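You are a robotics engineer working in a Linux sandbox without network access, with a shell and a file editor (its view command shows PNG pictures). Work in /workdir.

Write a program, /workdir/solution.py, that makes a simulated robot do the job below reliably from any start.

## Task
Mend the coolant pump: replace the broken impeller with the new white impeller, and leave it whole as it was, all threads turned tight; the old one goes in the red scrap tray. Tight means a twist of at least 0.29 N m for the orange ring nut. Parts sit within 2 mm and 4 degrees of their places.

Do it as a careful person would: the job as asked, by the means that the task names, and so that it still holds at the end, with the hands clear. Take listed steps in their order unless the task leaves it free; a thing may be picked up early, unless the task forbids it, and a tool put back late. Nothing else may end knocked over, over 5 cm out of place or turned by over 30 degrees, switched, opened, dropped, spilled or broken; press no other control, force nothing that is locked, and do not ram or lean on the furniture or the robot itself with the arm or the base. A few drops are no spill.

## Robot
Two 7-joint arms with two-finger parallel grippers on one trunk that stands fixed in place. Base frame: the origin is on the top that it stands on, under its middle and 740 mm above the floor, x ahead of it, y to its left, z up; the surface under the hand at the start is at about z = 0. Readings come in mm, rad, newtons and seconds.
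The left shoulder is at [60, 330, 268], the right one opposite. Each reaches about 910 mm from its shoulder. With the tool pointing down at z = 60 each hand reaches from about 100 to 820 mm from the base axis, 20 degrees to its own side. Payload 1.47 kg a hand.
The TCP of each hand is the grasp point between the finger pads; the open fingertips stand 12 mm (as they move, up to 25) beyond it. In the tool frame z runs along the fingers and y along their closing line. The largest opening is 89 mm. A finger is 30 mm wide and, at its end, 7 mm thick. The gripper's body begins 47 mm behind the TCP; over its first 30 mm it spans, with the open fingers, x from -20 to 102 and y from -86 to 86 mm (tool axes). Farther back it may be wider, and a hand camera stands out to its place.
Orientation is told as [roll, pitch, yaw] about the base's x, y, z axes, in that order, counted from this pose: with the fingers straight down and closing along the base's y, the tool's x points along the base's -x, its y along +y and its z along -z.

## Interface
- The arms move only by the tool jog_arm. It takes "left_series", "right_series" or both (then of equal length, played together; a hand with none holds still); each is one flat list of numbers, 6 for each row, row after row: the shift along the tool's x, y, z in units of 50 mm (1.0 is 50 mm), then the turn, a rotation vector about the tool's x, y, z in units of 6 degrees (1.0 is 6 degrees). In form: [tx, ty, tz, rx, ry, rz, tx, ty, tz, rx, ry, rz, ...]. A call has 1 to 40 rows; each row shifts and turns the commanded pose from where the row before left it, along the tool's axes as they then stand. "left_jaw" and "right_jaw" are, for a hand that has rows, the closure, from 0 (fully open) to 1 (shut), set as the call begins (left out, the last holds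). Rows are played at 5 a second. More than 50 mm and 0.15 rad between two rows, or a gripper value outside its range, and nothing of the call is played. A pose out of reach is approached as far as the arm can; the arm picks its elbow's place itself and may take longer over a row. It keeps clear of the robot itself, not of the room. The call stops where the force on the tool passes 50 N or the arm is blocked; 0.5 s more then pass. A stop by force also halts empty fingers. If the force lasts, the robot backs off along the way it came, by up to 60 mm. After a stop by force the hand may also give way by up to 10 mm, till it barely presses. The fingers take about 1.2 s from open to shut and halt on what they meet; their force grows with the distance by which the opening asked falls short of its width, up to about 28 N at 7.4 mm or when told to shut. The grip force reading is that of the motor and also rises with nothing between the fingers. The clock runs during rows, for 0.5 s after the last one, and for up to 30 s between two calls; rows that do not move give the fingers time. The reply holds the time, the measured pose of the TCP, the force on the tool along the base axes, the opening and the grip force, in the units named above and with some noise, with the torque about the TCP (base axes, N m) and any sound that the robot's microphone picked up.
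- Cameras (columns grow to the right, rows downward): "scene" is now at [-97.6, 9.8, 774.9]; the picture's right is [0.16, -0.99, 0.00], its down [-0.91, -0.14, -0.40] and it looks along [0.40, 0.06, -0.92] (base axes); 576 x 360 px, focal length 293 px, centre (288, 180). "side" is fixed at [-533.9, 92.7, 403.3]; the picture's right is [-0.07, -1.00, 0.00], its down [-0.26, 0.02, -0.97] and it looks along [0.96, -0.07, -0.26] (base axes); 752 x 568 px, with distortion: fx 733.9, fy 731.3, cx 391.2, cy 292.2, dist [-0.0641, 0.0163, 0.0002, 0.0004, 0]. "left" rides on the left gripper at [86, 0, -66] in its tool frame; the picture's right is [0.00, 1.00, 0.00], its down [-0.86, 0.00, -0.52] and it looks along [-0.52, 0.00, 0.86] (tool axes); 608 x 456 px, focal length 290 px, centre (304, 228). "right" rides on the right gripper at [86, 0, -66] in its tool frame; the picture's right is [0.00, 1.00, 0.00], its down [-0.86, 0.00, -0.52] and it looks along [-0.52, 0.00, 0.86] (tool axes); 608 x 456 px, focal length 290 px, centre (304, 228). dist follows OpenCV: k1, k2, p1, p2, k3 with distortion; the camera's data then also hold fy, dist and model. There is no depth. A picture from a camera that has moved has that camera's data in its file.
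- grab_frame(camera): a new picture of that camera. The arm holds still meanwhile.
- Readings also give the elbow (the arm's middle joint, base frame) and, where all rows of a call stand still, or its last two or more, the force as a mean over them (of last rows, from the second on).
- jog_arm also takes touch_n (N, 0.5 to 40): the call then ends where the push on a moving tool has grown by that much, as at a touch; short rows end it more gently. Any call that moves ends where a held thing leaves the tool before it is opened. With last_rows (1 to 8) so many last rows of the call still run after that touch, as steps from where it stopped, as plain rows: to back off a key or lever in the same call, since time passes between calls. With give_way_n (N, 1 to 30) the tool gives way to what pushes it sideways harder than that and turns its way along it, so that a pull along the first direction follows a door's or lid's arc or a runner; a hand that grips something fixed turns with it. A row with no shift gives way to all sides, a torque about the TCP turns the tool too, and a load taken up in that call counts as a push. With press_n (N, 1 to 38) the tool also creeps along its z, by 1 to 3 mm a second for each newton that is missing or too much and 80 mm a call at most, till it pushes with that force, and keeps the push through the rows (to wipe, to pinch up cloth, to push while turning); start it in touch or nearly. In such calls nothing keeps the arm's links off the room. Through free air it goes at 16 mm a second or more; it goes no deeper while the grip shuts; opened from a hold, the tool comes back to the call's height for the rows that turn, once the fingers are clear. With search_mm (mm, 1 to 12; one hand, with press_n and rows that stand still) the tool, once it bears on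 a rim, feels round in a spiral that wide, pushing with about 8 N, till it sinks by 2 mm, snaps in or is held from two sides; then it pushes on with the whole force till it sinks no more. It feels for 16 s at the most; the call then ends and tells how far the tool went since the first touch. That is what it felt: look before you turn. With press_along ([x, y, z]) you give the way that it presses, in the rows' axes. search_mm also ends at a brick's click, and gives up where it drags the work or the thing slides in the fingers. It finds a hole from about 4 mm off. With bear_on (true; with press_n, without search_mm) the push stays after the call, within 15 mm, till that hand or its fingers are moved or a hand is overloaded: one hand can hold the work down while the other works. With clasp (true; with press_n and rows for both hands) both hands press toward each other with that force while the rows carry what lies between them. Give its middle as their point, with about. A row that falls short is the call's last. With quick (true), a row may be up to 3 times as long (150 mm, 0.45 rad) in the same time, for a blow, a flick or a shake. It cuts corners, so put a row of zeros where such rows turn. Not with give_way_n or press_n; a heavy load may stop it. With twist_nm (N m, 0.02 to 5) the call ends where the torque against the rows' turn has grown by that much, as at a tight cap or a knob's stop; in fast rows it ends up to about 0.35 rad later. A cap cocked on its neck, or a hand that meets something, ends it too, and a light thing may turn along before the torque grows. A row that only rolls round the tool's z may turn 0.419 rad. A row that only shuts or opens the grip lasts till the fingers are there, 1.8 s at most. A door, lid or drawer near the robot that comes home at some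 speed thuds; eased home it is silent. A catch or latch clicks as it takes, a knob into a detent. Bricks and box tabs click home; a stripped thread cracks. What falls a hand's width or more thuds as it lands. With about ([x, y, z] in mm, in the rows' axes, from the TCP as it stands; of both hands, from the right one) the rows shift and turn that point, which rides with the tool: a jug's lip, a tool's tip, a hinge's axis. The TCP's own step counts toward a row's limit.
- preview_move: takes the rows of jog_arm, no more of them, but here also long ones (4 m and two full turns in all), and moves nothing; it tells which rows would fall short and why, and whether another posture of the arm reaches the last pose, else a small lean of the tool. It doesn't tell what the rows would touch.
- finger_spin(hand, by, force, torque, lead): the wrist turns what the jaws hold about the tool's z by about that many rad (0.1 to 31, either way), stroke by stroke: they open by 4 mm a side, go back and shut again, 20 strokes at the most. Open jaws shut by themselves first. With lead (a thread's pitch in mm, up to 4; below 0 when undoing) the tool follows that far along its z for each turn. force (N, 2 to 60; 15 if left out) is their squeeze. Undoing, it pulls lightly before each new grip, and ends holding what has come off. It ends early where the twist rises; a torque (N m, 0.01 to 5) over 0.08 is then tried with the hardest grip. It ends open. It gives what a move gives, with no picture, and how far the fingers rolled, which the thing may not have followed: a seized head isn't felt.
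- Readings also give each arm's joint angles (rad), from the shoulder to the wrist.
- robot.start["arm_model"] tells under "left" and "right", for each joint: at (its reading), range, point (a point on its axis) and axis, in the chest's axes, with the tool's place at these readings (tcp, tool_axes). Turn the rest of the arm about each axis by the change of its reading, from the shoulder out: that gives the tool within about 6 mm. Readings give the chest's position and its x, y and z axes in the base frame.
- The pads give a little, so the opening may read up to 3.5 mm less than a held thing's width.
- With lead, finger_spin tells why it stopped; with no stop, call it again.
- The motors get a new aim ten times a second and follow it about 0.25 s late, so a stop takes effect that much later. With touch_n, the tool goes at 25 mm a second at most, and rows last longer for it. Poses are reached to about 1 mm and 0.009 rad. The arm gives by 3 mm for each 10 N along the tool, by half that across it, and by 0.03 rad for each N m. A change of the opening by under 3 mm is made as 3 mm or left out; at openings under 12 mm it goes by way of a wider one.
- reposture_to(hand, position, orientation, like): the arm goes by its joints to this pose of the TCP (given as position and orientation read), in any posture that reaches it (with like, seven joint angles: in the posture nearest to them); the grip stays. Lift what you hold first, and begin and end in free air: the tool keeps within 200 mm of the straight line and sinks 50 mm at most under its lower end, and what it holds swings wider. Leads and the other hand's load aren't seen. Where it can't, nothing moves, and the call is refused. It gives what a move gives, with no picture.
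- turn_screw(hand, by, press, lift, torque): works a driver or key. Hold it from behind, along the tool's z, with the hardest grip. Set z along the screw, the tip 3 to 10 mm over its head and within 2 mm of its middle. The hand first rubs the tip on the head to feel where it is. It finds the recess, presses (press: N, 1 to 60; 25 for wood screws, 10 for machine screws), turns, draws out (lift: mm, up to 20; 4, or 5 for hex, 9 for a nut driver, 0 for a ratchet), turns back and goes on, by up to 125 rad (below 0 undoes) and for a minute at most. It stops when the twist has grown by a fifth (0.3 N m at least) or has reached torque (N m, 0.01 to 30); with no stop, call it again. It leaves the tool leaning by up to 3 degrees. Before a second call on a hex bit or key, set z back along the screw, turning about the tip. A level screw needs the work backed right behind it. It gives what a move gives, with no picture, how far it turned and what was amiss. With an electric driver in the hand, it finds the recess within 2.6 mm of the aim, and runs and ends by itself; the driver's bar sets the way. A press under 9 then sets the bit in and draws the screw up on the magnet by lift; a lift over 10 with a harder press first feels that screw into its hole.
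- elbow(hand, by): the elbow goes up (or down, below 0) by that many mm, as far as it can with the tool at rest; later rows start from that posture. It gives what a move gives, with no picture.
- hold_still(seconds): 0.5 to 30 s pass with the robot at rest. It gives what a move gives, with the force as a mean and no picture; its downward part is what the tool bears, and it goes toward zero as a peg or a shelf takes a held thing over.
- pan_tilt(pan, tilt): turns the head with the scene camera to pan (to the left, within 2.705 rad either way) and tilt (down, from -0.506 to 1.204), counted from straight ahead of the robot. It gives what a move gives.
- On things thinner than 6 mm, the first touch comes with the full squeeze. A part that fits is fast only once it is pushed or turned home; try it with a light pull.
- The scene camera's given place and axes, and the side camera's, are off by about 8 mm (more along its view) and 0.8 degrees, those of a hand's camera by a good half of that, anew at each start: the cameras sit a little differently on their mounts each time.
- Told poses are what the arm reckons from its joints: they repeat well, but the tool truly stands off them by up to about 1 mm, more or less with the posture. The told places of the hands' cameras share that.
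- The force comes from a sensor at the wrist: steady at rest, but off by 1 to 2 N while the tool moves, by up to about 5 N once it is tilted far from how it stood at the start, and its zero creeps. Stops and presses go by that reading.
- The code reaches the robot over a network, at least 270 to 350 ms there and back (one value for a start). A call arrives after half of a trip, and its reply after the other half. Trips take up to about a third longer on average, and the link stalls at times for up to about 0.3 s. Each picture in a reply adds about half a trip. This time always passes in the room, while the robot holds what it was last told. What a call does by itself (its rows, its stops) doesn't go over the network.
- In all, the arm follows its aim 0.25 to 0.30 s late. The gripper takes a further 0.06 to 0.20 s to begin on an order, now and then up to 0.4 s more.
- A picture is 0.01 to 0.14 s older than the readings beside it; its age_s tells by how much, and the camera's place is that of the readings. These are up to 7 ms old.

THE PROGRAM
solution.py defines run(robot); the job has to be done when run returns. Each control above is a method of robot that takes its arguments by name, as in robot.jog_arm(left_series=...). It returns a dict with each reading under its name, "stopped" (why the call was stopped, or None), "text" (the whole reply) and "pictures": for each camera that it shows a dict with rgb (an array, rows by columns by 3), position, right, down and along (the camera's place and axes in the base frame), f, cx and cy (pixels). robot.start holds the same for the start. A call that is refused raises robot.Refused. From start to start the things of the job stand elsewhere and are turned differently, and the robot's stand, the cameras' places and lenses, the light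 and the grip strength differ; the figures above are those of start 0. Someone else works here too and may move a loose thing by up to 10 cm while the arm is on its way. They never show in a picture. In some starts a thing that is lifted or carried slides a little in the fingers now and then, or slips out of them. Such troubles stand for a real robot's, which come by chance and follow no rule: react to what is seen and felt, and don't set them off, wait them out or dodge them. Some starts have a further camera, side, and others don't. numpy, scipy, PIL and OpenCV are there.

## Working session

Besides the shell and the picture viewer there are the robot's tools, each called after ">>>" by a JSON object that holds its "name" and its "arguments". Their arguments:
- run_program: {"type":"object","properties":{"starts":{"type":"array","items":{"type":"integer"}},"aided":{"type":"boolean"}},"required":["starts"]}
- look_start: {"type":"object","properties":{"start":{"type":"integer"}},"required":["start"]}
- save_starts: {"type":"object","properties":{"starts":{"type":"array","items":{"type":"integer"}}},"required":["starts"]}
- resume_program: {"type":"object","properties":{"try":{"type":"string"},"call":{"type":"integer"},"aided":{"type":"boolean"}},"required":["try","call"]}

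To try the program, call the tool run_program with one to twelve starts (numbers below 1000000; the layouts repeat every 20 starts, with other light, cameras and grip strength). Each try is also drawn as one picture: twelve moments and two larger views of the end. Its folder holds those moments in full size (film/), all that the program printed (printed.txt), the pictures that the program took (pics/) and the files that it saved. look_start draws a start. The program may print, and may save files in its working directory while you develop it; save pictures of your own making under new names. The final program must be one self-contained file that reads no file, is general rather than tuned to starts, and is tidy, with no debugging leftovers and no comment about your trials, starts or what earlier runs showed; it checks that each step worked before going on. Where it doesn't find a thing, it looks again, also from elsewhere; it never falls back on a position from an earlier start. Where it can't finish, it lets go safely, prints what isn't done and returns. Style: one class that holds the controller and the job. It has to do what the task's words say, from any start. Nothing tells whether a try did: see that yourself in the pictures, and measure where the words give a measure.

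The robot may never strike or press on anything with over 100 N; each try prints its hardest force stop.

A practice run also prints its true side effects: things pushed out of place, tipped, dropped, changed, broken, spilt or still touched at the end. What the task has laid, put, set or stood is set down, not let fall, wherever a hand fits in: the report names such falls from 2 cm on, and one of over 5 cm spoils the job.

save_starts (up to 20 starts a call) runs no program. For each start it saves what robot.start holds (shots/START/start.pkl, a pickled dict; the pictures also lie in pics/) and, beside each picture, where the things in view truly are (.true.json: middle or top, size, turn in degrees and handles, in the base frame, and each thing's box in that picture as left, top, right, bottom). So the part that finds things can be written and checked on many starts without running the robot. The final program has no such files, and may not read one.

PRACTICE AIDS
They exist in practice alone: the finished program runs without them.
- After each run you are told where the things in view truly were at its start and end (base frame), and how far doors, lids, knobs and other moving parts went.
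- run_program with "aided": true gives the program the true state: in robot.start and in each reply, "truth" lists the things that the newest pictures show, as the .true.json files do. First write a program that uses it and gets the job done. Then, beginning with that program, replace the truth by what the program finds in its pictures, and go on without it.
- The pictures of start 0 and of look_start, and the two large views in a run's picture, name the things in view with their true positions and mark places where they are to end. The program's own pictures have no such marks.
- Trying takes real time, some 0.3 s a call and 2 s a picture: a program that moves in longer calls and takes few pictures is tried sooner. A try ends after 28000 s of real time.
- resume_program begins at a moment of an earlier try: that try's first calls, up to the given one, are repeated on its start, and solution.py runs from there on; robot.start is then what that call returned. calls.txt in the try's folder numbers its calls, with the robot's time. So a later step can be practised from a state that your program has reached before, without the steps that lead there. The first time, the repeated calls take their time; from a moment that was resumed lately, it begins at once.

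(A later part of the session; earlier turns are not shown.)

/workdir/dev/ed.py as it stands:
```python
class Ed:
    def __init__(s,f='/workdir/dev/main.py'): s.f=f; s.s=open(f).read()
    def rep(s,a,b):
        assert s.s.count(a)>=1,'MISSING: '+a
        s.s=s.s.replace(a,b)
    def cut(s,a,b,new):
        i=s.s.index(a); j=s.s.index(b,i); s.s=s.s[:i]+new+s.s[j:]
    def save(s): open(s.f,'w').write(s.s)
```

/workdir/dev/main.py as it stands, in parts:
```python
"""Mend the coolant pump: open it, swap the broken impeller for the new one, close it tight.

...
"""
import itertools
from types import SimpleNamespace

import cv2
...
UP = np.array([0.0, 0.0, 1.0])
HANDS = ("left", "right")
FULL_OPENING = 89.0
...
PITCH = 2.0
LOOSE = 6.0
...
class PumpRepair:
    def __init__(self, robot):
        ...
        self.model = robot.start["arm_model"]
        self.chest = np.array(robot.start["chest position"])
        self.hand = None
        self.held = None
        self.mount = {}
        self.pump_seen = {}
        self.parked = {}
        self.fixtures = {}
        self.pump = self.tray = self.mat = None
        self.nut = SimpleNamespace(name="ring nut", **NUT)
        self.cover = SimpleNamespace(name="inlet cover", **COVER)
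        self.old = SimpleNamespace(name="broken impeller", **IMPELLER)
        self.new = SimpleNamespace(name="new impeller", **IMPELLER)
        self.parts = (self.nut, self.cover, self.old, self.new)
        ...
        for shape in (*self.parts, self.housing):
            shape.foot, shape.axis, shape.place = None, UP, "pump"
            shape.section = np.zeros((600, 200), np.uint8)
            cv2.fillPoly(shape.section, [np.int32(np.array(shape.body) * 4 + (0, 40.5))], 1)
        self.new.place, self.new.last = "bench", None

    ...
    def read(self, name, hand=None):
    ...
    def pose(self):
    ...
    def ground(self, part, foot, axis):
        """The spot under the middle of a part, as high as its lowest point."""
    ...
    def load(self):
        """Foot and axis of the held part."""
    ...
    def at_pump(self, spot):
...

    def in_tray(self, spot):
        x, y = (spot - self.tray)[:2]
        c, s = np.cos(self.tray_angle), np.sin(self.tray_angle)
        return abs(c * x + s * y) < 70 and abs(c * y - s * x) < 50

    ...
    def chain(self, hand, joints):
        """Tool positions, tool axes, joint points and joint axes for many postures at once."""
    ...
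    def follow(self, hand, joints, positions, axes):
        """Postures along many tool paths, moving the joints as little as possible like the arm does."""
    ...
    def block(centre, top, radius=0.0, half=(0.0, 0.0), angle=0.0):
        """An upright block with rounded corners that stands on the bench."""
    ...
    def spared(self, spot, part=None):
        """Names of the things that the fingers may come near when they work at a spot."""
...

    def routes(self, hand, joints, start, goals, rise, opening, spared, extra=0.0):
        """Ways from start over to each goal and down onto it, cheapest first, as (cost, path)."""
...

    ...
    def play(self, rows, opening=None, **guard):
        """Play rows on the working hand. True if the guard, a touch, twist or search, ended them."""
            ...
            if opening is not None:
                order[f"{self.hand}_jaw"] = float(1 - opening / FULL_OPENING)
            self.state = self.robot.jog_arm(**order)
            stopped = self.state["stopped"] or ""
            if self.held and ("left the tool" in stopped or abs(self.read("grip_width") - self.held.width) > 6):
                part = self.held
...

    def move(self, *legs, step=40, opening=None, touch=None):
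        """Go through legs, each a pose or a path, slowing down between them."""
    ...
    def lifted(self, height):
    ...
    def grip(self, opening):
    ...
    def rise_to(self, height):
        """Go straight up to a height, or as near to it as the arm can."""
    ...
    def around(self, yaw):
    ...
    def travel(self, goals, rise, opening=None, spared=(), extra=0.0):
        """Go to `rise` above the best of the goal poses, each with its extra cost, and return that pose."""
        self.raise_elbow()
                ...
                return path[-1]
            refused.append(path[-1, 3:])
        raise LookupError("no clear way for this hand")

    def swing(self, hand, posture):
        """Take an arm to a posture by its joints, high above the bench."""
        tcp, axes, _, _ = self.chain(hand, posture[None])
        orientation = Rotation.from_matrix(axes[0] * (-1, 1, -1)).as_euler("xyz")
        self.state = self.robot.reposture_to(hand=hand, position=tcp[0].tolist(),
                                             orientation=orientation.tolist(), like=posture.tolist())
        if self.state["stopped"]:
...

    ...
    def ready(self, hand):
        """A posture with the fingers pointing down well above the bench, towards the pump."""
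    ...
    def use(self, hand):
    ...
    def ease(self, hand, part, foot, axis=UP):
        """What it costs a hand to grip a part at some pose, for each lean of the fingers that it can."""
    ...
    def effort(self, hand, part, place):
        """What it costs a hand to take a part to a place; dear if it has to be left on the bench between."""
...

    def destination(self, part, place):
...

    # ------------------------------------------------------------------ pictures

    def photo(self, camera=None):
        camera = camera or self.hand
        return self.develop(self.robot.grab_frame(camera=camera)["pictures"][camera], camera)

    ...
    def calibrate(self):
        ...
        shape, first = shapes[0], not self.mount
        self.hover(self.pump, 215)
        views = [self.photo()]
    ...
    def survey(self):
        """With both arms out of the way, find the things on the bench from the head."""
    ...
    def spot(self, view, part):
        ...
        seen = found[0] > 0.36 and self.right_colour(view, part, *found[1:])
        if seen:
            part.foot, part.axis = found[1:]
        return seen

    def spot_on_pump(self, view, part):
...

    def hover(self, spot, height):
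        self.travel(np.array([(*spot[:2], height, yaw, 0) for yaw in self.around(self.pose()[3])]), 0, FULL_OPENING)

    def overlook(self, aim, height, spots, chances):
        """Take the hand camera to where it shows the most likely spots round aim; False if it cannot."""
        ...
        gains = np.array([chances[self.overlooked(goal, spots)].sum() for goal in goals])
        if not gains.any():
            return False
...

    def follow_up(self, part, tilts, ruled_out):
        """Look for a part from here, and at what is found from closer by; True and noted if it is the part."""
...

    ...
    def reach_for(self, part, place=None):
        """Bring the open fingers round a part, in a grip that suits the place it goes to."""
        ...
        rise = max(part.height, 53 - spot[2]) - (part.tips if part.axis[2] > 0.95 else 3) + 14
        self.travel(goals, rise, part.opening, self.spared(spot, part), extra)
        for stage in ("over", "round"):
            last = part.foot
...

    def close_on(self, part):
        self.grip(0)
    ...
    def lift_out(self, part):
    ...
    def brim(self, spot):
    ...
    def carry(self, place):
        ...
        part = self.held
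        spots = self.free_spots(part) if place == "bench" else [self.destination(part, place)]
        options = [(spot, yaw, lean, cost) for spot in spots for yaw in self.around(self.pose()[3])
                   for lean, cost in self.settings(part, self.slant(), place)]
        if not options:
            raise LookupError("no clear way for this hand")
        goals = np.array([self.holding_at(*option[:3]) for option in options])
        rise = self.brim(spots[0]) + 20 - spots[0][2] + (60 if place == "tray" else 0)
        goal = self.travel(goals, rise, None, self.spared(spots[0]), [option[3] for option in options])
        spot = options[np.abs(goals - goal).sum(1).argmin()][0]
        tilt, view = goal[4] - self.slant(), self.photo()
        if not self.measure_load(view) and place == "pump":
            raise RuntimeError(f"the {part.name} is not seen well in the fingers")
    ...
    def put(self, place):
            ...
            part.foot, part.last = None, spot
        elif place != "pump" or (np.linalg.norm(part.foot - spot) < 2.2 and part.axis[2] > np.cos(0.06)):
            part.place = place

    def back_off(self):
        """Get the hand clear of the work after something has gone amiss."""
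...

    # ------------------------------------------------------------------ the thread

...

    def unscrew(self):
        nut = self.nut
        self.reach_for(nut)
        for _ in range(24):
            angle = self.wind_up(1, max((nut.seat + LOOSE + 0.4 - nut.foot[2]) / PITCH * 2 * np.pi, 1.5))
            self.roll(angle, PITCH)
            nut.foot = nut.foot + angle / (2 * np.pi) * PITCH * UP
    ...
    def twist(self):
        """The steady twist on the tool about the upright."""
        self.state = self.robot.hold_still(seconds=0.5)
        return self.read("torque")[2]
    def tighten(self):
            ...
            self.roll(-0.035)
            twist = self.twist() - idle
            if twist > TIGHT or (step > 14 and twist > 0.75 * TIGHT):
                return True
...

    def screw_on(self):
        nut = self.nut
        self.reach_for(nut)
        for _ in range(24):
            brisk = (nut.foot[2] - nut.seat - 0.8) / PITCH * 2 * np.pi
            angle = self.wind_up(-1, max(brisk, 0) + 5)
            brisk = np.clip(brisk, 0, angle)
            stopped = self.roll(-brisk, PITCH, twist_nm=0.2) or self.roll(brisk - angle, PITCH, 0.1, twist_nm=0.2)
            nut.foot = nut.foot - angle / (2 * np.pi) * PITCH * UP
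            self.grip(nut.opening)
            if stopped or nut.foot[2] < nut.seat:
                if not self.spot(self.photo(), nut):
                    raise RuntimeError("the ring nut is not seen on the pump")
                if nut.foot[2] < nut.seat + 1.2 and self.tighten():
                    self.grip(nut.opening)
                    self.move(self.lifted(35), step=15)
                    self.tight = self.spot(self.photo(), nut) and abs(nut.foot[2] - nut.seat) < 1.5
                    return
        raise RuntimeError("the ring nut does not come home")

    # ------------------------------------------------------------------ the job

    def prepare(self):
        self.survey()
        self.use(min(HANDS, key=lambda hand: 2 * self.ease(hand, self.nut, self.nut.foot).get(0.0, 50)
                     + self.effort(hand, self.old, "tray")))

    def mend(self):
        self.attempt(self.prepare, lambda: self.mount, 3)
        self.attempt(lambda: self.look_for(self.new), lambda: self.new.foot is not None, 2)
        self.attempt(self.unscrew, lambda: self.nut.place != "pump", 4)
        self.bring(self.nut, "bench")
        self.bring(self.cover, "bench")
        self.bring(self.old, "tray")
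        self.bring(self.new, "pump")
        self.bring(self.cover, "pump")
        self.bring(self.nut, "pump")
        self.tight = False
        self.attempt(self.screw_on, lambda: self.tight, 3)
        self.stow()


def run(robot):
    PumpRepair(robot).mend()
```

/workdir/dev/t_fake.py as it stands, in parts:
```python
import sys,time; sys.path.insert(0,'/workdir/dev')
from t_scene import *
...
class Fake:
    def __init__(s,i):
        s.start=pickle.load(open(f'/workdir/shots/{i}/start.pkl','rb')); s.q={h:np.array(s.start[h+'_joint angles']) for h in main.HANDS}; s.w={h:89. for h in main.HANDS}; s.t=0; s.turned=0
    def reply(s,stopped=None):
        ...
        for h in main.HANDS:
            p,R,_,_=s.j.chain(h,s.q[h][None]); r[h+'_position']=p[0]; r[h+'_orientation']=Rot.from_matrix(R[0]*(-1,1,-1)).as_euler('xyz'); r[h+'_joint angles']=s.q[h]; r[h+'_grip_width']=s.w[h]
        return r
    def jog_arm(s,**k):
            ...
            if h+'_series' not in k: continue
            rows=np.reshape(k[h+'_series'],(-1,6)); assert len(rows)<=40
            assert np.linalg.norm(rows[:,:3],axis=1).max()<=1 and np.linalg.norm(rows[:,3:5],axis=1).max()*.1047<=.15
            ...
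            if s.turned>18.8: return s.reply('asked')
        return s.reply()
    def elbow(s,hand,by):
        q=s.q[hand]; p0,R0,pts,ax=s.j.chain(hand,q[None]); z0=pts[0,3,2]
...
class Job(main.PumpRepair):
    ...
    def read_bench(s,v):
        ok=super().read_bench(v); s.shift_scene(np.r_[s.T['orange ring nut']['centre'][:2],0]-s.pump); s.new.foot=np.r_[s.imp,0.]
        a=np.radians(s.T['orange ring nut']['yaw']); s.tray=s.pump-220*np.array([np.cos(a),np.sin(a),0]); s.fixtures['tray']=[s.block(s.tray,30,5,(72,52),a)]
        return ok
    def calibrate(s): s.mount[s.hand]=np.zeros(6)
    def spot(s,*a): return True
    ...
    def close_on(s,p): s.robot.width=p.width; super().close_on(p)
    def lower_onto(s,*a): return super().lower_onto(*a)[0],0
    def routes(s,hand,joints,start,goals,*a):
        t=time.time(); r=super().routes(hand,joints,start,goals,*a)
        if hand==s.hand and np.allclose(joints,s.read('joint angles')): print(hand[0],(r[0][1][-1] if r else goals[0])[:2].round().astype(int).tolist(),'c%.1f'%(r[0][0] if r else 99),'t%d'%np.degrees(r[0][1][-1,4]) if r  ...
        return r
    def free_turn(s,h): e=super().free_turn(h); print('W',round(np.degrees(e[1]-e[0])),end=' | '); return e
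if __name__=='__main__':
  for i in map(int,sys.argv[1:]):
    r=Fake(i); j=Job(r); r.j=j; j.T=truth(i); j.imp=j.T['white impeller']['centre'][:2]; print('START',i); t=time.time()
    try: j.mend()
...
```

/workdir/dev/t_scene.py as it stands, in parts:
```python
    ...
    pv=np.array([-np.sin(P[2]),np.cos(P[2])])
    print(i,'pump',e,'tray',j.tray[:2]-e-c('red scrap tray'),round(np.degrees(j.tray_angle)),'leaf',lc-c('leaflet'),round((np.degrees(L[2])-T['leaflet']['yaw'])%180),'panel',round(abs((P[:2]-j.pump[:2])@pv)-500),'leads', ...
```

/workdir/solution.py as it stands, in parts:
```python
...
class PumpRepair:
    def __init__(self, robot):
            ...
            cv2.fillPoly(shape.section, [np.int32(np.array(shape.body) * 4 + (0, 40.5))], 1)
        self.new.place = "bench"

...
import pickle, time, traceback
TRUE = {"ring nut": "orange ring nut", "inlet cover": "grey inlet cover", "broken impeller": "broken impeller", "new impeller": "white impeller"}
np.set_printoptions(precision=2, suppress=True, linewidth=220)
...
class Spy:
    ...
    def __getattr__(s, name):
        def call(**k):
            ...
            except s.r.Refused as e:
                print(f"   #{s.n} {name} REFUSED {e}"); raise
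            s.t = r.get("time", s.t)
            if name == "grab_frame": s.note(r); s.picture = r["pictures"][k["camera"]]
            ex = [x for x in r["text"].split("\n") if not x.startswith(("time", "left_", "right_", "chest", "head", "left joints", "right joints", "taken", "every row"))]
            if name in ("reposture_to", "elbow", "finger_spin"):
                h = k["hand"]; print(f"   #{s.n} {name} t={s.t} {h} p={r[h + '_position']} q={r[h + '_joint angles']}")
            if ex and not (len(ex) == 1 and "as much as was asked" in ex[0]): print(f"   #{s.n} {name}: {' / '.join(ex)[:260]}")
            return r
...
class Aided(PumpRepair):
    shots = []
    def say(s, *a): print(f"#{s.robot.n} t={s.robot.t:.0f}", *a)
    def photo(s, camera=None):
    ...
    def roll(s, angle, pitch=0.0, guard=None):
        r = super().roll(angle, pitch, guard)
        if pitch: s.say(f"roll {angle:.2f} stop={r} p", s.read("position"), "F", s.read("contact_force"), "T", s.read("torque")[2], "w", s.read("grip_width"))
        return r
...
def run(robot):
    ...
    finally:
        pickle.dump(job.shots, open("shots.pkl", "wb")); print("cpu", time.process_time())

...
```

```bash
cd /workdir; cat > /tmp/e.py <<'EOF'
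import sys; sys.path.insert(0,'/workdir/dev')
from ed import Ed
e=Ed()
e.rep("import itertools\n","import itertools\nfrom collections import Counter\n")
e.rep('''        self.hand = None
        self.held = None
''','''        self.hand = self.turner = self.held = None
        self.shut = self.tight = False
''')
e.rep('''            shape.foot, shape.axis, shape.place = None, UP, "pump"''','''            shape.foot, shape.axis, shape.last, shape.place = None, UP, None, "pump"''')
e.rep('''        self.new.place, self.new.last = "bench", None''','''        self.new.place = "bench"''')
e.rep('''                order[f"{self.hand}_jaw"] = float(1 - opening / FULL_OPENING)
''','''                order[f"{self.hand}_jaw"], self.shut = float(1 - opening / FULL_OPENING), opening == 0
''')
e.rep('''"""Go to `rise` above the best of the goal poses, each with its extra cost, and return that pose."""''','''"""Go to `rise` above the best of the goal poses and return that pose; None if there is no clear way."""''')
e.rep('''            refused.append(path[-1, 3:])
        raise LookupError("no clear way for this hand")
''','''            refused.append(path[-1, 3:])
        return None

    def hover(self, height):
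        """Go above the pump with the fingers open."""
        goals = np.array([(*self.pump[:2], height, yaw, 0) for yaw in self.around(self.pose()[3])])
        if self.travel(goals, 0, FULL_OPENING) is None:
            raise RuntimeError("there is no clear way to the pump")
''')
e.cut('    def hover(self, spot, height)','    def overlook(self','')
e.rep("self.hover(self.pump, 215)","self.hover(215)")
e.cut('        if not gains.any():','    def follow_up(','''        goals, gains = goals[gains > 0], gains[gains > 0]
        return len(goals) > 0 and self.travel(goals, 0, FULL_OPENING, extra=-8 * gains / gains.max()) is not None

''')
e.rep('''                part.foot, part.axis = found
                return True''','''                part.foot, part.axis = found
                part.place = "astray" if self.in_tray(lead) else "bench"
                return True''')
e.rep('''        if seen:
            part.foot, part.axis = foot, axis
        return seen''','''        if seen:
            part.foot, part.axis, part.place = foot, axis, "astray"
        return seen''')
e.rep('''        self.travel(goals, rise, part.opening, self.spared(spot, part), extra)
''','''        if self.travel(goals, rise, part.opening, self.spared(spot, part), extra) is None:
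            raise RuntimeError(f"there is no clear way to the {part.name}")
''')
e.rep('''        if not options:
            raise LookupError("no clear way for this hand")
''','')
e.rep('''[option[3] for option in options])
''','''[option[3] for option in options])
        if goal is None:
            raise RuntimeError(f"there is no clear way for the {part.name} to the {place}")
''')
e.rep('''        spots = self.free_spots(part) if place == "bench" else [self.destination(part, place)]
''','''        spots = self.free_spots(part) if place == "bench" else [self.destination(part, place)]
        if not spots:
            raise RuntimeError("there is no room on the mat")
''')
e.cut('    def back_off(self)','    # ------------------------------------------------------------------ the thread','''    def fetch(self, part, place):
        """Pick a part up with the hand that suits it and its place best."""
        other = HANDS[self.hand == "left"]
        cost = self.effort(self.hand, part, place)
        if cost > 7 and self.effort(other, part, place) < cost - 5:
            self.use(other)
        self.reach_for(part, place)
        self.close_on(part)
        self.lift_out(part)

    def bring(self, part, place):
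        """Take a part to a place; one that has toppled is first stood up on the bench."""
        toppled = part.axis[2] < 0.9
        if part is self.nut and place == "bench" and self.at_pump(part.foot) and part.foot[2] < part.seat + LOOSE + 3:
            self.unscrew()
        else:
            self.fetch(part, place)
        self.put("bench" if toppled and place == "pump" else place)

''')
e.rep('''    def unscrew(self):
        nut = self.nut
        self.reach_for(nut)
''','''    def unscrew(self):
        """Turn the nut until a light pull lifts it off."""
        nut = self.nut
        self.use(self.turner)
        self.reach_for(nut)
''')
e.rep("            twist = self.twist() - idle\n","            twist = idle - self.twist()\n")
e.cut('    def screw_on(self):','def run(robot)','''    def screw_on(self):
        """Run the nut down its thread and tighten it. If it jams, the cover under it is in doubt."""
        nut, jams = self.nut, 0
        self.use(self.turner)
        self.reach_for(nut)
        for _ in range(24):
            brisk = (nut.foot[2] - nut.seat - 0.8) / PITCH * 2 * np.pi
            angle = self.wind_up(-1, max(brisk, 0) + 5)
            brisk = np.clip(brisk, 0, angle)
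            stopped = self.roll(-brisk, PITCH, twist_nm=0.2) or self.roll(brisk - angle, PITCH, 0.1, twist_nm=0.2)
            nut.foot = nut.foot - angle / (2 * np.pi) * PITCH * UP
            self.grip(nut.opening)
            if not stopped and nut.foot[2] > nut.seat:
                continue
            if not self.spot(self.photo(), nut):
                raise RuntimeError("the ring nut is not seen on the pump")
            if nut.foot[2] < nut.seat + 1.5 and self.tighten():
                self.grip(nut.opening)
                self.move(self.lifted(35), step=15)
                view = self.photo()
                self.tight = all(self.spot(view, part) and self.seated(part, part.seat) for part in (nut, self.cover))
                if not self.tight:
                    raise RuntimeError("the ring nut and the cover do not sit as they should")
                return
            jams += stopped
            if jams > 2:
                break
        self.cover.place = "astray"
        raise RuntimeError("the ring nut does not come home")

    # ------------------------------------------------------------------ the job

    def prepare(self):
        """Find the pump, choose the hand for the thread and get it ready."""
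        self.survey()
        turner = min(HANDS, key=lambda hand: 2 * self.ease(hand, self.nut, self.nut.foot).get(0.0, 50)
                     + self.effort(hand, self.old, "tray"))
        self.use(turner)
        self.turner = turner

    def unplaced(self):
        """The parts that are not yet where they are to end, with their places, in the order of the job."""
        goals = [(self.old, "tray"), (self.new, "pump"), (self.cover, "pump"), (self.nut, "pump")]
        return list(itertools.dropwhile(lambda goal: goal[0].place == goal[1], goals))

    def next_step(self):
        """What has to be done next as things stand, as (words, action, arguments); None at the end."""
        if not self.turner:
            return "find the pump and the tray", self.prepare
        if self.held:
            return f"set the {self.held.name} down", self.put, "bench"
        for part in self.parts:
            if part.foot is None:
                return f"find the {part.name}", self.look_for, part
        unplaced = self.unplaced()
        if not unplaced:
            return None if self.tight else ("screw the ring nut tight", self.screw_on)
        in_the_way = [(part, "bench") for part, _ in unplaced[:0:-1] if part.place != "bench"]
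        part, place = (in_the_way + unplaced)[0]
        return f"bring the {part.name} to the {place}", self.bring, part, place

    def attempt(self, action, *arguments):
        """Do something; after a mishap tell of it and get the hand clear of the work. True if all went well."""
        try:
            action(*arguments)
            return True
        except (RuntimeError, self.robot.Refused) as mishap:
            print(f"Mishap: {mishap}.")
        if action != self.back_off:
            self.attempt(self.back_off)
        return False

    def back_off(self):
        if self.hand:
            if self.shut and not self.held:
                self.grip(float(np.clip(self.read("grip_width") + 14, 40, FULL_OPENING)))
            self.rise_to(self.brim(self.pose()[:3]) + 85)

    def let_go(self):
        """Lower the held part onto whatever is below it and leave it there."""
        self.move(self.lifted(-self.ground(self.held, *self.load())[2] - 5), step=5, touch=3)
        self.release("astray")

    def mend(self):
        tries, mishaps = Counter(), 0
        while (step := self.next_step()) and tries[step[0]] < 8 and mishaps < 4:
            tries[step[0]] += 1
            mishaps = 0 if self.attempt(*step[1:]) else mishaps + 1
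        if self.held:
            self.attempt(self.put, "bench")
        if self.held:
            self.attempt(self.let_go)
        self.attempt(self.stow)
        if step:
            undone = [f"the {part.name} is not set in the {place}" for part, place in self.unplaced()]
            print(f"Could not {step[0]}. Not done: {'; '.join(undone + ['the ring nut is not tightened'])}.")
        else:
            print("The pump is mended and the broken impeller is in the scrap tray.")


''')
e.rep('''        elif place != "pump" or (np.linalg.norm(part.foot - spot) < 2.2 and part.axis[2] > np.cos(0.06)):''','''        elif place != "pump" or self.seated(part, spot[2]):''')
e.rep('''    def in_tray(self, spot):''','''    def seated(self, part, height):
        """Whether a part stands upright on the pump's axis with its foot at a height."""
        return np.linalg.norm(part.foot - self.pump - height * UP) < 2.2 and part.axis[2] > np.cos(0.06)

    def in_tray(self, spot):''')
e.save()
EOF
python3 /tmp/e.py; python3 --version
cat > dev/aid.py <<'EOF'


import pickle, time, traceback
TRUE = {"ring nut": "orange ring nut", "inlet cover": "grey inlet cover", "broken impeller": "broken impeller", "new impeller": "white impeller"}
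np.set_printoptions(precision=2, suppress=True, linewidth=220)
import builtins
LOG = open("log.txt", "w", buffering=1)
def print(*a): builtins.print(*a, file=LOG)


class Spy:
    def __init__(s, robot):
        s.r = robot; s.start = robot.start; s.Refused = robot.Refused; s.n = 0; s.truth = {}; s.job = None; s.note(robot.start); s.t = 0
    def note(s, r):
        s.fresh = {o["name"]: o for o in r.get("truth") or [] if "centre" in o}
        s.truth.update(s.fresh)
    def __getattr__(s, name):
        def call(**k):
            s.n += 1
            try:
                r = getattr(s.r, name)(**k)
            except s.r.Refused as e:
                print(f"   #{s.n} {name} REFUSED {e}"); raise
            s.t = r.get("time", s.t)
            if name == "grab_frame": s.note(r); s.picture = r["pictures"][k["camera"]]
            ex = [x for x in r["text"].split("\n") if not x.startswith(("time", "left_", "right_", "chest", "head", "left joints", "right joints", "taken", "every row"))]
            if name in ("reposture_to", "elbow"):
                h = k["hand"]; print(f"   #{s.n} {name} t={s.t} {h} p={r[h + '_position']}")
            if ex and name != "hold_still" and not (len(ex) == 1 and "as much as was asked" in ex[0]): print(f"   #{s.n} {name}: {' / '.join(ex)[:200]}")
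            return r
        return call


class Aided(PumpRepair):
    shots = []
    def say(s, *a): print(f"#{s.robot.n} t={s.robot.t:.0f}", *a)
    def photo(s, camera=None):
        v = super().photo(camera); p = dict(s.robot.picture); p["rgb"] = cv2.imencode(".png", p["rgb"])[1]
        s.shots.append(dict(n=s.robot.n, picture=p, camera=camera or s.hand, state={k: x for k, x in s.state.items() if k not in ("pictures", "truth")}, truth=dict(s.robot.fresh),
                            mount=dict(s.mount), by=[f.name for f in traceback.extract_stack()[-5:-1]], pump=s.pump, held=s.held and (s.held.name, s.held.in_hand),
                            parts={p.name: (p.foot, p.axis, p.place) for p in s.parts},
                            world=pickle.dumps({k: getattr(s, k, None) for k in ("fixtures", "tray", "tray_angle", "mat", "parked", "pump_seen", "turner")})))
        return v
    def off(s, part, foot, axis):
        o = s.robot.fresh.get(TRUE[part.name]); mid = foot + axis * part.height / 2
        return f"mid {mid.round()} tilt {np.degrees(np.arccos(np.clip(axis[2], -1, 1))):.0f}" + (f"/{o['tilt']} err {(mid - o['centre']).round(1)}" if o else "")
    def next_step(s):
        r = super().next_step(); s.say("== STEP", r and r[0]); return r
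    def calibrate(s):
        super().calibrate(); t = s.robot.truth.get("orange ring nut"); s.say("mount", s.mount[s.hand][:3], s.mount[s.hand][3:] * 1000, "pump", s.pump, t and t["centre"])
    def settle(s, *a, **k):
        r = super().settle(*a, **k); s.scores.append(round(r[0], 2)); return r
    scores = []
    def spot(s, view, part):
        s.scores = []; ok = super().spot(view, part); s.say("spot" if ok else "spot FAILED", part.name, s.scores, s.off(part, part.foot, part.axis)); return ok
    def spot_on_pump(s, view, part):
        s.scores = []; ok = super().spot_on_pump(view, part); s.say("on pump", ok, part.name, s.scores, ok and s.off(part, part.foot, part.axis)); return ok
    def scan(s, view, part, *a):
        s.scores = []; r = super().scan(view, part, *a); o = s.robot.fresh.get(TRUE[part.name])
        s.say("scan", part.name, sorted(s.scores)[-2:], s.off(part, *r) if r else f"none; true {o and (o['centre'], o['tilt'])}"); return r
    def measure_load(s, view):
        s.scores = []; p = s.held; before = p.in_hand; ok = super().measure_load(view)
        s.say("load" if ok else "load FAILED", p.name, s.scores, "slid", (p.in_hand[0] - before[0]).round(1), s.off(p, *s.load())); return ok
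    def find_tray(s, view):
        ok = super().find_tray(view); o = s.robot.fresh.get("red scrap tray"); s.say("tray", ok, s.tray, round(np.degrees(s.tray_angle)), o and (o["centre"], o["yaw"])); return ok
    def travel(s, *a, **k):
        t = time.process_time(); g = super().travel(*a, **k)
        s.say("travel", s.hand, "NONE" if g is None else f"{g[:3].round()} {np.degrees(g[3:]).round()}", f"cpu {time.process_time() - t:.1f}"); return g
    def roll(s, angle, pitch=0.0, *a, **k):
        r = super().roll(angle, pitch, *a, **k)
        if pitch and angle: s.say(f"roll {angle:.2f} stop={r} z", s.read("position")[2], "F", s.read("contact_force"), "T", s.read("torque")[2])
        return r
    def tighten(s):
        s.tw = []; r = super().tighten(); s.say("TIGHTEN", r, s.tw); return r
    def twist(s):
        r = super().twist(); s.tw.append(round(float(r), 2)); return r
    def height_over(s, spot):
        r = super().height_over(spot); s.say(f"high {r:.1f} F", s.read("contact_force")); return r
    def close_on(s, part):
        super().close_on(part)
        if part is not s.nut or part.place != "pump": s.say("closed", part.name, s.read("grip_width"), part.in_hand[0], "F", s.read("contact_force"))
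    # ---- practice only: let go of a load on purpose, to rehearse the recovery
    drops = 0
    def put(s, place):
        if not hasattr(s, "rng"):
            s.rng = np.random.default_rng(int(abs(s.robot.start["pictures"]["scene"]["f"]) * 1000) + SEED); s.puts = 0
            s.when = sorted(s.rng.choice(WHICH, min(DROPS, len(WHICH)), replace=False))
        key = (s.held.name[:3], place)
        order = [("rin", "bench"), ("inl", "bench"), ("bro", "tray"), ("new", "pump"), ("inl", "pump"), ("rin", "pump")]
        if key in order and order.index(key) in s.when:
            s.when.remove(order.index(key)); part = s.held
            there = s.free_spots(part)[0] if place == "bench" else s.destination(part, place)
            here = s.pose(); u = s.rng.choice([0, s.rng.uniform(0, 1), s.rng.uniform(0, 1), 1]); xy = here[:2] + u * (there[:2] - here[:2]) + s.rng.normal(0, 8, 2)
            z = max(here[2], (here[2] if u == 0 else 175)) + s.rng.uniform(0, 25)
            s.travel(np.array([(*xy, z, y, s.rng.uniform(-.3, .3)) for y in s.around(here[3])]), 0)
            s.say("INJECTED DROP", part.name, s.pose().round(1))
            s.state = s.robot.jog_arm(**{s.hand + "_series": [0.] * 6, s.hand + "_jaw": float(1 - (part.width + 12) / 89)}); s.shut = True
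            s.play(np.zeros((1, 6)))
        super().put(place)


def run(robot):
    job = Aided(Spy(robot))
    try:
        job.mend()
        builtins.print("done" if job.tight else "NOT DONE", round(job.robot.t))
    except Exception:
        print(traceback.format_exc()[-1200:]); builtins.print("CRASH", traceback.format_exc().split("\n")[-2])
    finally:
        pickle.dump(job.shots, open("shots.pkl", "wb")); print("cpu", time.process_time())
EOF
cat > dev/mk.sh <<'EOF'
#!/bin/bash
# mk.sh DROPS WHICH SEED
cd /workdir; (cat dev/main.py; echo "DROPS, WHICH, SEED = ${1:-0}, [${2:-0,1,2,3,4,5}], ${3:-0}"; cat dev/aid.py) > solution.py; python3 -c "import ast;ast.parse(open('solution.py').read())"; python3 -m pyflakes dev/main.py 2>/dev/null
EOF
dev/mk.sh 0; cat > dev/t_fake.py.new <<'EOF'
EOF
rm dev/t_fake.py.new; python3 - <<'EOF'
import sys; sys.path.insert(0,'/workdir/dev')
from ed import Ed
e=Ed('/workdir/dev/t_fake.py')
e.rep("r[h+'_grip_width']=s.w[h]","r[h+'_grip_width']=s.w[h]; r[h+'_torque']=[0,0,-s.tq]")
e.rep("s.turned=0","s.turned=0; s.tq=0")
e.rep("""        return s.reply()
    def elbow""","""        if 'touch_n' in k and s.j.held and k['touch_n']==3 and s.j.ground(s.j.held,*s.j.load())[2]<s.j.target[2]-3:
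            s.q[h0]=s.j.follow(h0,s.q[h0],(s.j.chain(h0,s.q[h0][None])[0]+(0,0,8))[None],s.j.chain(h0,s.q[h0][None])[1][None])[0,0]; return s.reply('asked')
        return s.reply()
    def hold_still(s,seconds): s.tq+=.1; return s.reply()
    def elbow""")
e.rep("            rows=np.reshape","            h0=h; rows=np.reshape")
e.rep("if 'touch_n' in k and s.j.held and k['touch_n']==3 and","s.j.state=s.reply()\n        if 'touch_n' in k and s.j.held and k['touch_n']==3 and")
e.rep("s.fixtures['tray']=[s.block(s.tray,30,5,(72,52),a)]","pass")
e.cut("    def calibrate(s)","    def close_on","""    def calibrate(s): s.mount[s.hand]=np.zeros(6); s.pump_seen[s.hand]=s.pump
    def spot(s,v,p):
        if p is s.nut and s.robot.turned>18.8: p.foot=s.pump+111*main.UP
        return True
    def measure_load(s,v): return True
    def find_tray(s,v): return v is None or super().find_tray(v)
    def carry(s,p): r=super().carry(p); s.target=r[0]; return r
""")
e.cut("    def lower_onto","    def routes","")
e.rep("def free_turn(s,h): e=super().free_turn(h)","def free_turn(s): e=super().free_turn()")
e.rep("(r[0][1][-1] if r else goals[0])[:2]","(r[0][1][-1] if r else start)[:2]")
e.save()
EOF
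python3 dev/t_fake.py 0 3 2>&1 | tail -20
```

```text
Python 3.13.15
START 0
l [226, 57] c1.5  | W 321 | W 321 | W 321 | W 321 | l [195, -145] c1.2  | l [226, 57] c0.0  | l [270, -70] c1.1  | l [226, 57] c1.5  | l [382, 213] c0.2  | l [103, -179] c3.0  | l [226, 57] c0.1  | l [270, -70] c2.6  | l [226, 57] c-0.1  | l [195, -145] c2.1  | l [226, 57] c-0.1  | l [226, 57] c0.6  | W 332 | W 332 | W 332 | W 332 | W 332 | The pump is mended and the broken impeller is in the scrap tray.
time 276 cpu 14
START 3
r [170, 0] c1.5  | W 309 | W 309 | W 309 | W 309 | r [289, 150] c1.1  | r [170, 0] c-0.0  | r [289, 45] c1.2  | r [170, 0] c2.2  | r [170, 220] c0.6  | r [198, -134] c6.1 t-28 | r [173, -1] c1.5 t-28 | r [289, 45] c1.9  | r [170, 0] c-0.1  | r [289, 150] c2.2  | r [170, 0] c-0.1  | r [170, 0] c0.6  | W 309 | W 309 | W 309 | W 309 | W 309 | The pump is mended and the broken impeller is in the scrap tray.
time 266 cpu 11
```

>>> {"name": "run_program", "arguments": {"starts": [5,6,8,9,12,13,14,15,16,17,18,19], "aided": true}}

```text
start 5: the program ran to its end; ended at 278 s after 151 calls; force stops 0; side effects: none; picture: runs/014_start5/film.png
truly, at the start (base frame, mm): white impeller middle [55.0, -93.0, 27.0], turned 92.0 degrees; grey inlet cover middle [170.0, -150.0, 135.0], turned -90.0 degrees; orange ring nut middle [170.0, -150.0, 120.0], turned -90.0 degrees; red scrap tray top [170.0, 70.0, 4.0], turned -90.0 degrees; leaflet middle [442.0, 211.0, 133.0], turned -62.0 degrees; red scrap tray middle [170.0, 70.0, 15.0], turned -90.0 degrees
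truly, at the end (base frame, mm): white impeller middle [55.0, -93.0, 27.0], turned 92.0 degrees; grey inlet cover middle [295.0, -221.0, 21.0], turned -90.0 degrees; orange ring nut middle [279.0, -56.0, 9.0], turned 28.0 degrees; broken impeller middle [168.0, 75.0, 31.0], turned 180.0 degrees; red scrap tray top [170.0, 70.0, 4.0], turned -90.0 degrees
NOT DONE 278

start 6: the program ran to its end; ended at 228 s after 139 calls; force stops 0; side effects: none; picture: runs/014_start6/film.png
truly, at the start (base frame, mm): white impeller middle [173.0, -124.0, 27.0], turned 177.0 degrees; grey inlet cover middle [156.0, -14.0, 135.0], turned -135.0 degrees; orange ring nut middle [156.0, -14.0, 120.0], turned -135.0 degrees; red scrap tray top [311.0, 142.0, 4.0], turned -135.0 degrees; leaflet middle [598.0, 107.0, 133.0], turned -123.0 degrees; red scrap tray middle [311.0, 142.0, 15.0], turned -135.0 degrees
truly, at the end (base frame, mm): white impeller middle [173.0, -124.0, 27.0], turned 177.0 degrees; grey inlet cover middle [82.0, -155.0, 21.0], turned 165.0 degrees; orange ring nut middle [304.0, -24.0, 9.0], turned -111.0 degrees; broken impeller middle [156.0, -14.0, 111.0], turned -135.0 degrees; red scrap tray top [311.0, 142.0, 4.0], turned -135.0 degrees
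NOT DONE 227

start 8: the program ran to its end; ended at 3077 s after 1901 calls; force stops 0; side effects: none; picture: runs/014_start8/film.png
truly, at the start (base frame, mm): white impeller middle [236.0, -185.0, 27.0], turned 74.0 degrees; grey inlet cover middle [170.0, 0.0, 135.0], turned -90.0 degrees; orange ring nut middle [170.0, 0.0, 120.0], turned -90.0 degrees; red scrap tray top [170.0, 220.0, 4.0], turned -90.0 degrees; leaflet middle [427.0, 282.0, 133.0], turned -63.0 degrees; red scrap tray middle [170.0, 220.0, 15.0], turned -90.0 degrees
truly, at the end (base frame, mm): white impeller middle [170.0, 0.0, 111.0], turned 74.0 degrees; grey inlet cover middle [170.0, 0.0, 135.0], turned -125.0 degrees; orange ring nut middle [170.0, 0.0, 120.0], turned 76.0 degrees; broken impeller middle [171.0, 220.0, 31.0], turned -120.0 degrees; red scrap tray top [170.0, 220.0, 4.0], turned -90.0 degrees
NOT DONE 3077

start 9: the program ran to its end; ended at 236 s after 137 calls; force stops 0; side effects: none; picture: runs/014_start9/film.png
truly, at the start (base frame, mm): white impeller middle [231.0, -103.0, 27.0], turned -12.0 degrees; grey inlet cover middle [170.0, 0.0, 135.0], turned -90.0 degrees; orange ring nut middle [170.0, 0.0, 120.0], turned -90.0 degrees; red scrap tray top [170.0, 220.0, 4.0], turned -90.0 degrees; leaflet middle [404.0, 376.0, 133.0], turned -81.0 degrees; red scrap tray middle [170.0, 220.0, 15.0], turned -90.0 degrees
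truly, at the end (base frame, mm): white impeller middle [231.0, -103.0, 27.0], turned -12.0 degrees; grey inlet cover middle [291.0, -26.0, 21.0], turned 122.0 degrees; orange ring nut middle [276.0, 95.0, 9.0], turned 6.0 degrees; broken impeller middle [170.0, 0.0, 111.0], turned -91.0 degrees; red scrap tray top [170.0, 220.0, 4.0], turned -90.0 degrees
NOT DONE 236

start 12: the program ran to its end; ended at 2698 s after 1769 calls; force stops 0; side effects: none; picture: runs/014_start12/film.png
truly, at the start (base frame, mm): white impeller middle [230.0, -70.0, 27.0], turned -135.0 degrees; grey inlet cover middle [156.0, -14.0, 135.0], turned -135.0 degrees; orange ring nut middle [156.0, -14.0, 120.0], turned -135.0 degrees; red scrap tray top [311.0, 142.0, 4.0], turned -135.0 degrees; leaflet middle [545.0, 3.0, 133.0], turned -119.0 degrees; red scrap tray middle [311.0, 142.0, 15.0], turned -135.0 degrees
truly, at the end (base frame, mm): white impeller middle [156.0, -14.0, 111.0], turned -135.0 degrees; grey inlet cover middle [156.0, -15.0, 135.0], turned -135.0 degrees; orange ring nut middle [309.0, -26.0, 9.0], turned -113.0 degrees; broken impeller middle [309.0, 140.0, 31.0], turned -135.0 degrees; red scrap tray top [311.0, 142.0, 4.0], turned -135.0 degrees
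NOT DONE 2698

start 13: the program ran to its end; ended at 2854 s after 1805 calls; force stops 0; side effects: none; picture: runs/014_start13/film.png
truly, at the start (base frame, mm): white impeller middle [284.0, -56.0, 27.0], turned -141.0 degrees; grey inlet cover middle [226.0, 57.0, 135.0], turned -135.0 degrees; orange ring nut middle [226.0, 57.0, 120.0], turned -135.0 degrees; broken impeller middle [226.0, 57.0, 111.0], turned -135.0 degrees; red scrap tray top [382.0, 212.0, 4.0], turned -135.0 degrees; leaflet middle [596.0, 116.0, 133.0], turned -132.0 degrees; red scrap tray middle [382.0, 212.0, 15.0], turned -135.0 degrees
truly, at the end (base frame, mm): white impeller middle [226.0, 56.0, 111.0], turned -141.0 degrees; grey inlet cover middle [227.0, 56.0, 135.0], turned -119.0 degrees; orange ring nut middle [244.0, -87.0, 9.0], turned 26.0 degrees; broken impeller middle [381.0, 208.0, 31.0], turned -135.0 degrees; red scrap tray top [382.0, 212.0, 4.0], turned -135.0 degrees
NOT DONE 2854

start 14: the program ran to its end; ended at 2937 s after 1916 calls; force stops 0; side effects: none; picture: runs/014_start14/film.png
truly, at the start (base frame, mm): white impeller middle [128.0, 83.0, 27.0], turned 161.0 degrees; grey inlet cover middle [226.0, 57.0, 135.0], turned -135.0 degrees; orange ring nut middle [226.0, 57.0, 120.0], turned -135.0 degrees; red scrap tray top [382.0, 212.0, 4.0], turned -135.0 degrees; red scrap tray middle [382.0, 212.0, 15.0], turned -135.0 degrees; leaflet middle [639.0, 115.0, 133.0], turned -140.0 degrees
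truly, at the end (base frame, mm): white impeller middle [226.0, 57.0, 111.0], turned 161.0 degrees; grey inlet cover middle [227.0, 57.0, 135.0], turned -157.0 degrees; orange ring nut middle [226.0, 57.0, 120.0], turned 168.0 degrees; broken impeller middle [384.0, 209.0, 31.0], turned -135.0 degrees; red scrap tray top [382.0, 212.0, 4.0], turned -135.0 degrees
NOT DONE 2937

start 15: the program ran to its end; ended at 3224 s after 1944 calls; force stops 0; side effects: none; picture: runs/014_start15/film.png
truly, at the start (base frame, mm): white impeller middle [181.0, -161.0, 27.0], turned -61.0 degrees; grey inlet cover middle [170.0, -50.0, 135.0], turned -90.0 degrees; orange ring nut middle [170.0, -50.0, 120.0], turned -90.0 degrees; red scrap tray top [170.0, 170.0, 4.0], turned -90.0 degrees; leaflet middle [446.0, 292.0, 133.0], turned -72.0 degrees; red scrap tray middle [170.0, 170.0, 15.0], turned -90.0 degrees
truly, at the end (base frame, mm): white impeller middle [170.0, -50.0, 111.0], turned -59.0 degrees; grey inlet cover middle [170.0, -49.0, 135.0], turned -87.0 degrees; orange ring nut middle [170.0, -50.0, 120.0], turned -67.0 degrees; broken impeller middle [171.0, 171.0, 31.0], turned -90.0 degrees; red scrap tray top [170.0, 170.0, 4.0], turned -90.0 degrees
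NOT DONE 3223

start 16: the program ran to its end; ended at 2863 s after 1815 calls; force stops 0; side effects: none; picture: runs/014_start16/film.png
truly, at the start (base frame, mm): white impeller middle [131.0, 68.0, 27.0], turned 39.0 degrees; grey inlet cover middle [297.0, 127.0, 135.0], turned -135.0 degrees; orange ring nut middle [297.0, 127.0, 120.0], turned -135.0 degrees; red scrap tray top [452.0, 283.0, 4.0], turned -135.0 degrees; leaflet middle [677.0, 178.0, 133.0], turned -126.0 degrees; red scrap tray middle [452.0, 283.0, 15.0], turned -135.0 degrees
truly, at the end (base frame, mm): white impeller middle [297.0, 128.0, 111.0], turned 39.0 degrees; grey inlet cover middle [297.0, 127.0, 135.0], turned -136.0 degrees; orange ring nut middle [269.0, -74.0, 9.0], turned -9.0 degrees; broken impeller middle [453.0, 281.0, 31.0], turned -135.0 degrees; red scrap tray top [452.0, 283.0, 4.0], turned -135.0 degrees
NOT DONE 2863

start 17: the program ran to its end; ended at 3058 s after 1904 calls; force stops 0; side effects: none; picture: runs/014_start17/film.png
truly, at the start (base frame, mm): white impeller middle [335.0, -81.0, 27.0], turned -87.0 degrees; grey inlet cover middle [170.0, -50.0, 135.0], turned -90.0 degrees; orange ring nut middle [170.0, -50.0, 120.0], turned -90.0 degrees; red scrap tray top [170.0, 170.0, 4.0], turned -90.0 degrees; leaflet middle [473.0, 185.0, 133.0], turned -73.0 degrees; red scrap tray middle [170.0, 170.0, 15.0], turned -90.0 degrees
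truly, at the end (base frame, mm): white impeller middle [170.0, -50.0, 111.0], turned -87.0 degrees; grey inlet cover middle [170.0, -50.0, 135.0], turned -82.0 degrees; orange ring nut middle [170.0, -50.0, 120.0], turned -96.0 degrees; broken impeller middle [171.0, 172.0, 31.0], turned -119.0 degrees; red scrap tray top [170.0, 170.0, 4.0], turned -90.0 degrees
NOT DONE 3058

start 18: the program ran to its end; ended at 3143 s after 1908 calls; force stops 0; side effects: none; picture: runs/014_start18/film.png
truly, at the start (base frame, mm): white impeller middle [310.0, -117.0, 27.0], turned -110.0 degrees; grey inlet cover middle [170.0, -50.0, 135.0], turned -90.0 degrees; orange ring nut middle [170.0, -50.0, 120.0], turned -90.0 degrees; red scrap tray top [170.0, 170.0, 4.0], turned -90.0 degrees; leaflet middle [494.0, 220.0, 133.0], turned -81.0 degrees
truly, at the end (base frame, mm): white impeller middle [170.0, -50.0, 111.0], turned -109.0 degrees; grey inlet cover middle [170.0, -50.0, 135.0], turned -57.0 degrees; orange ring nut middle [170.0, -50.0, 120.0], turned 6.0 degrees; broken impeller middle [172.0, 172.0, 31.0], turned -150.0 degrees; red scrap tray top [170.0, 170.0, 4.0], turned -90.0 degrees
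NOT DONE 3143

start 19: the program ran to its end; ended at 3041 s after 1911 calls; force stops 0; side effects: none; picture: runs/014_start19/film.png
truly, at the start (base frame, mm): white impeller middle [39.0, -97.0, 27.0], turned 95.0 degrees; grey inlet cover middle [170.0, -50.0, 135.0], turned -90.0 degrees; orange ring nut middle [170.0, -50.0, 120.0], turned -90.0 degrees; red scrap tray top [170.0, 170.0, 4.0], turned -90.0 degrees; leaflet middle [433.0, 291.0, 133.0], turned -62.0 degrees; red scrap tray middle [170.0, 170.0, 15.0], turned -90.0 degrees
truly, at the end (base frame, mm): white impeller middle [170.0, -50.0, 111.0], turned 98.0 degrees; grey inlet cover middle [170.0, -50.0, 135.0], turned -87.0 degrees; orange ring nut middle [170.0, -50.0, 120.0], turned 168.0 degrees; broken impeller middle [172.0, 170.0, 31.0], turned 150.0 degrees; red scrap tray top [170.0, 170.0, 4.0], turned -90.0 degrees
NOT DONE 3041
```

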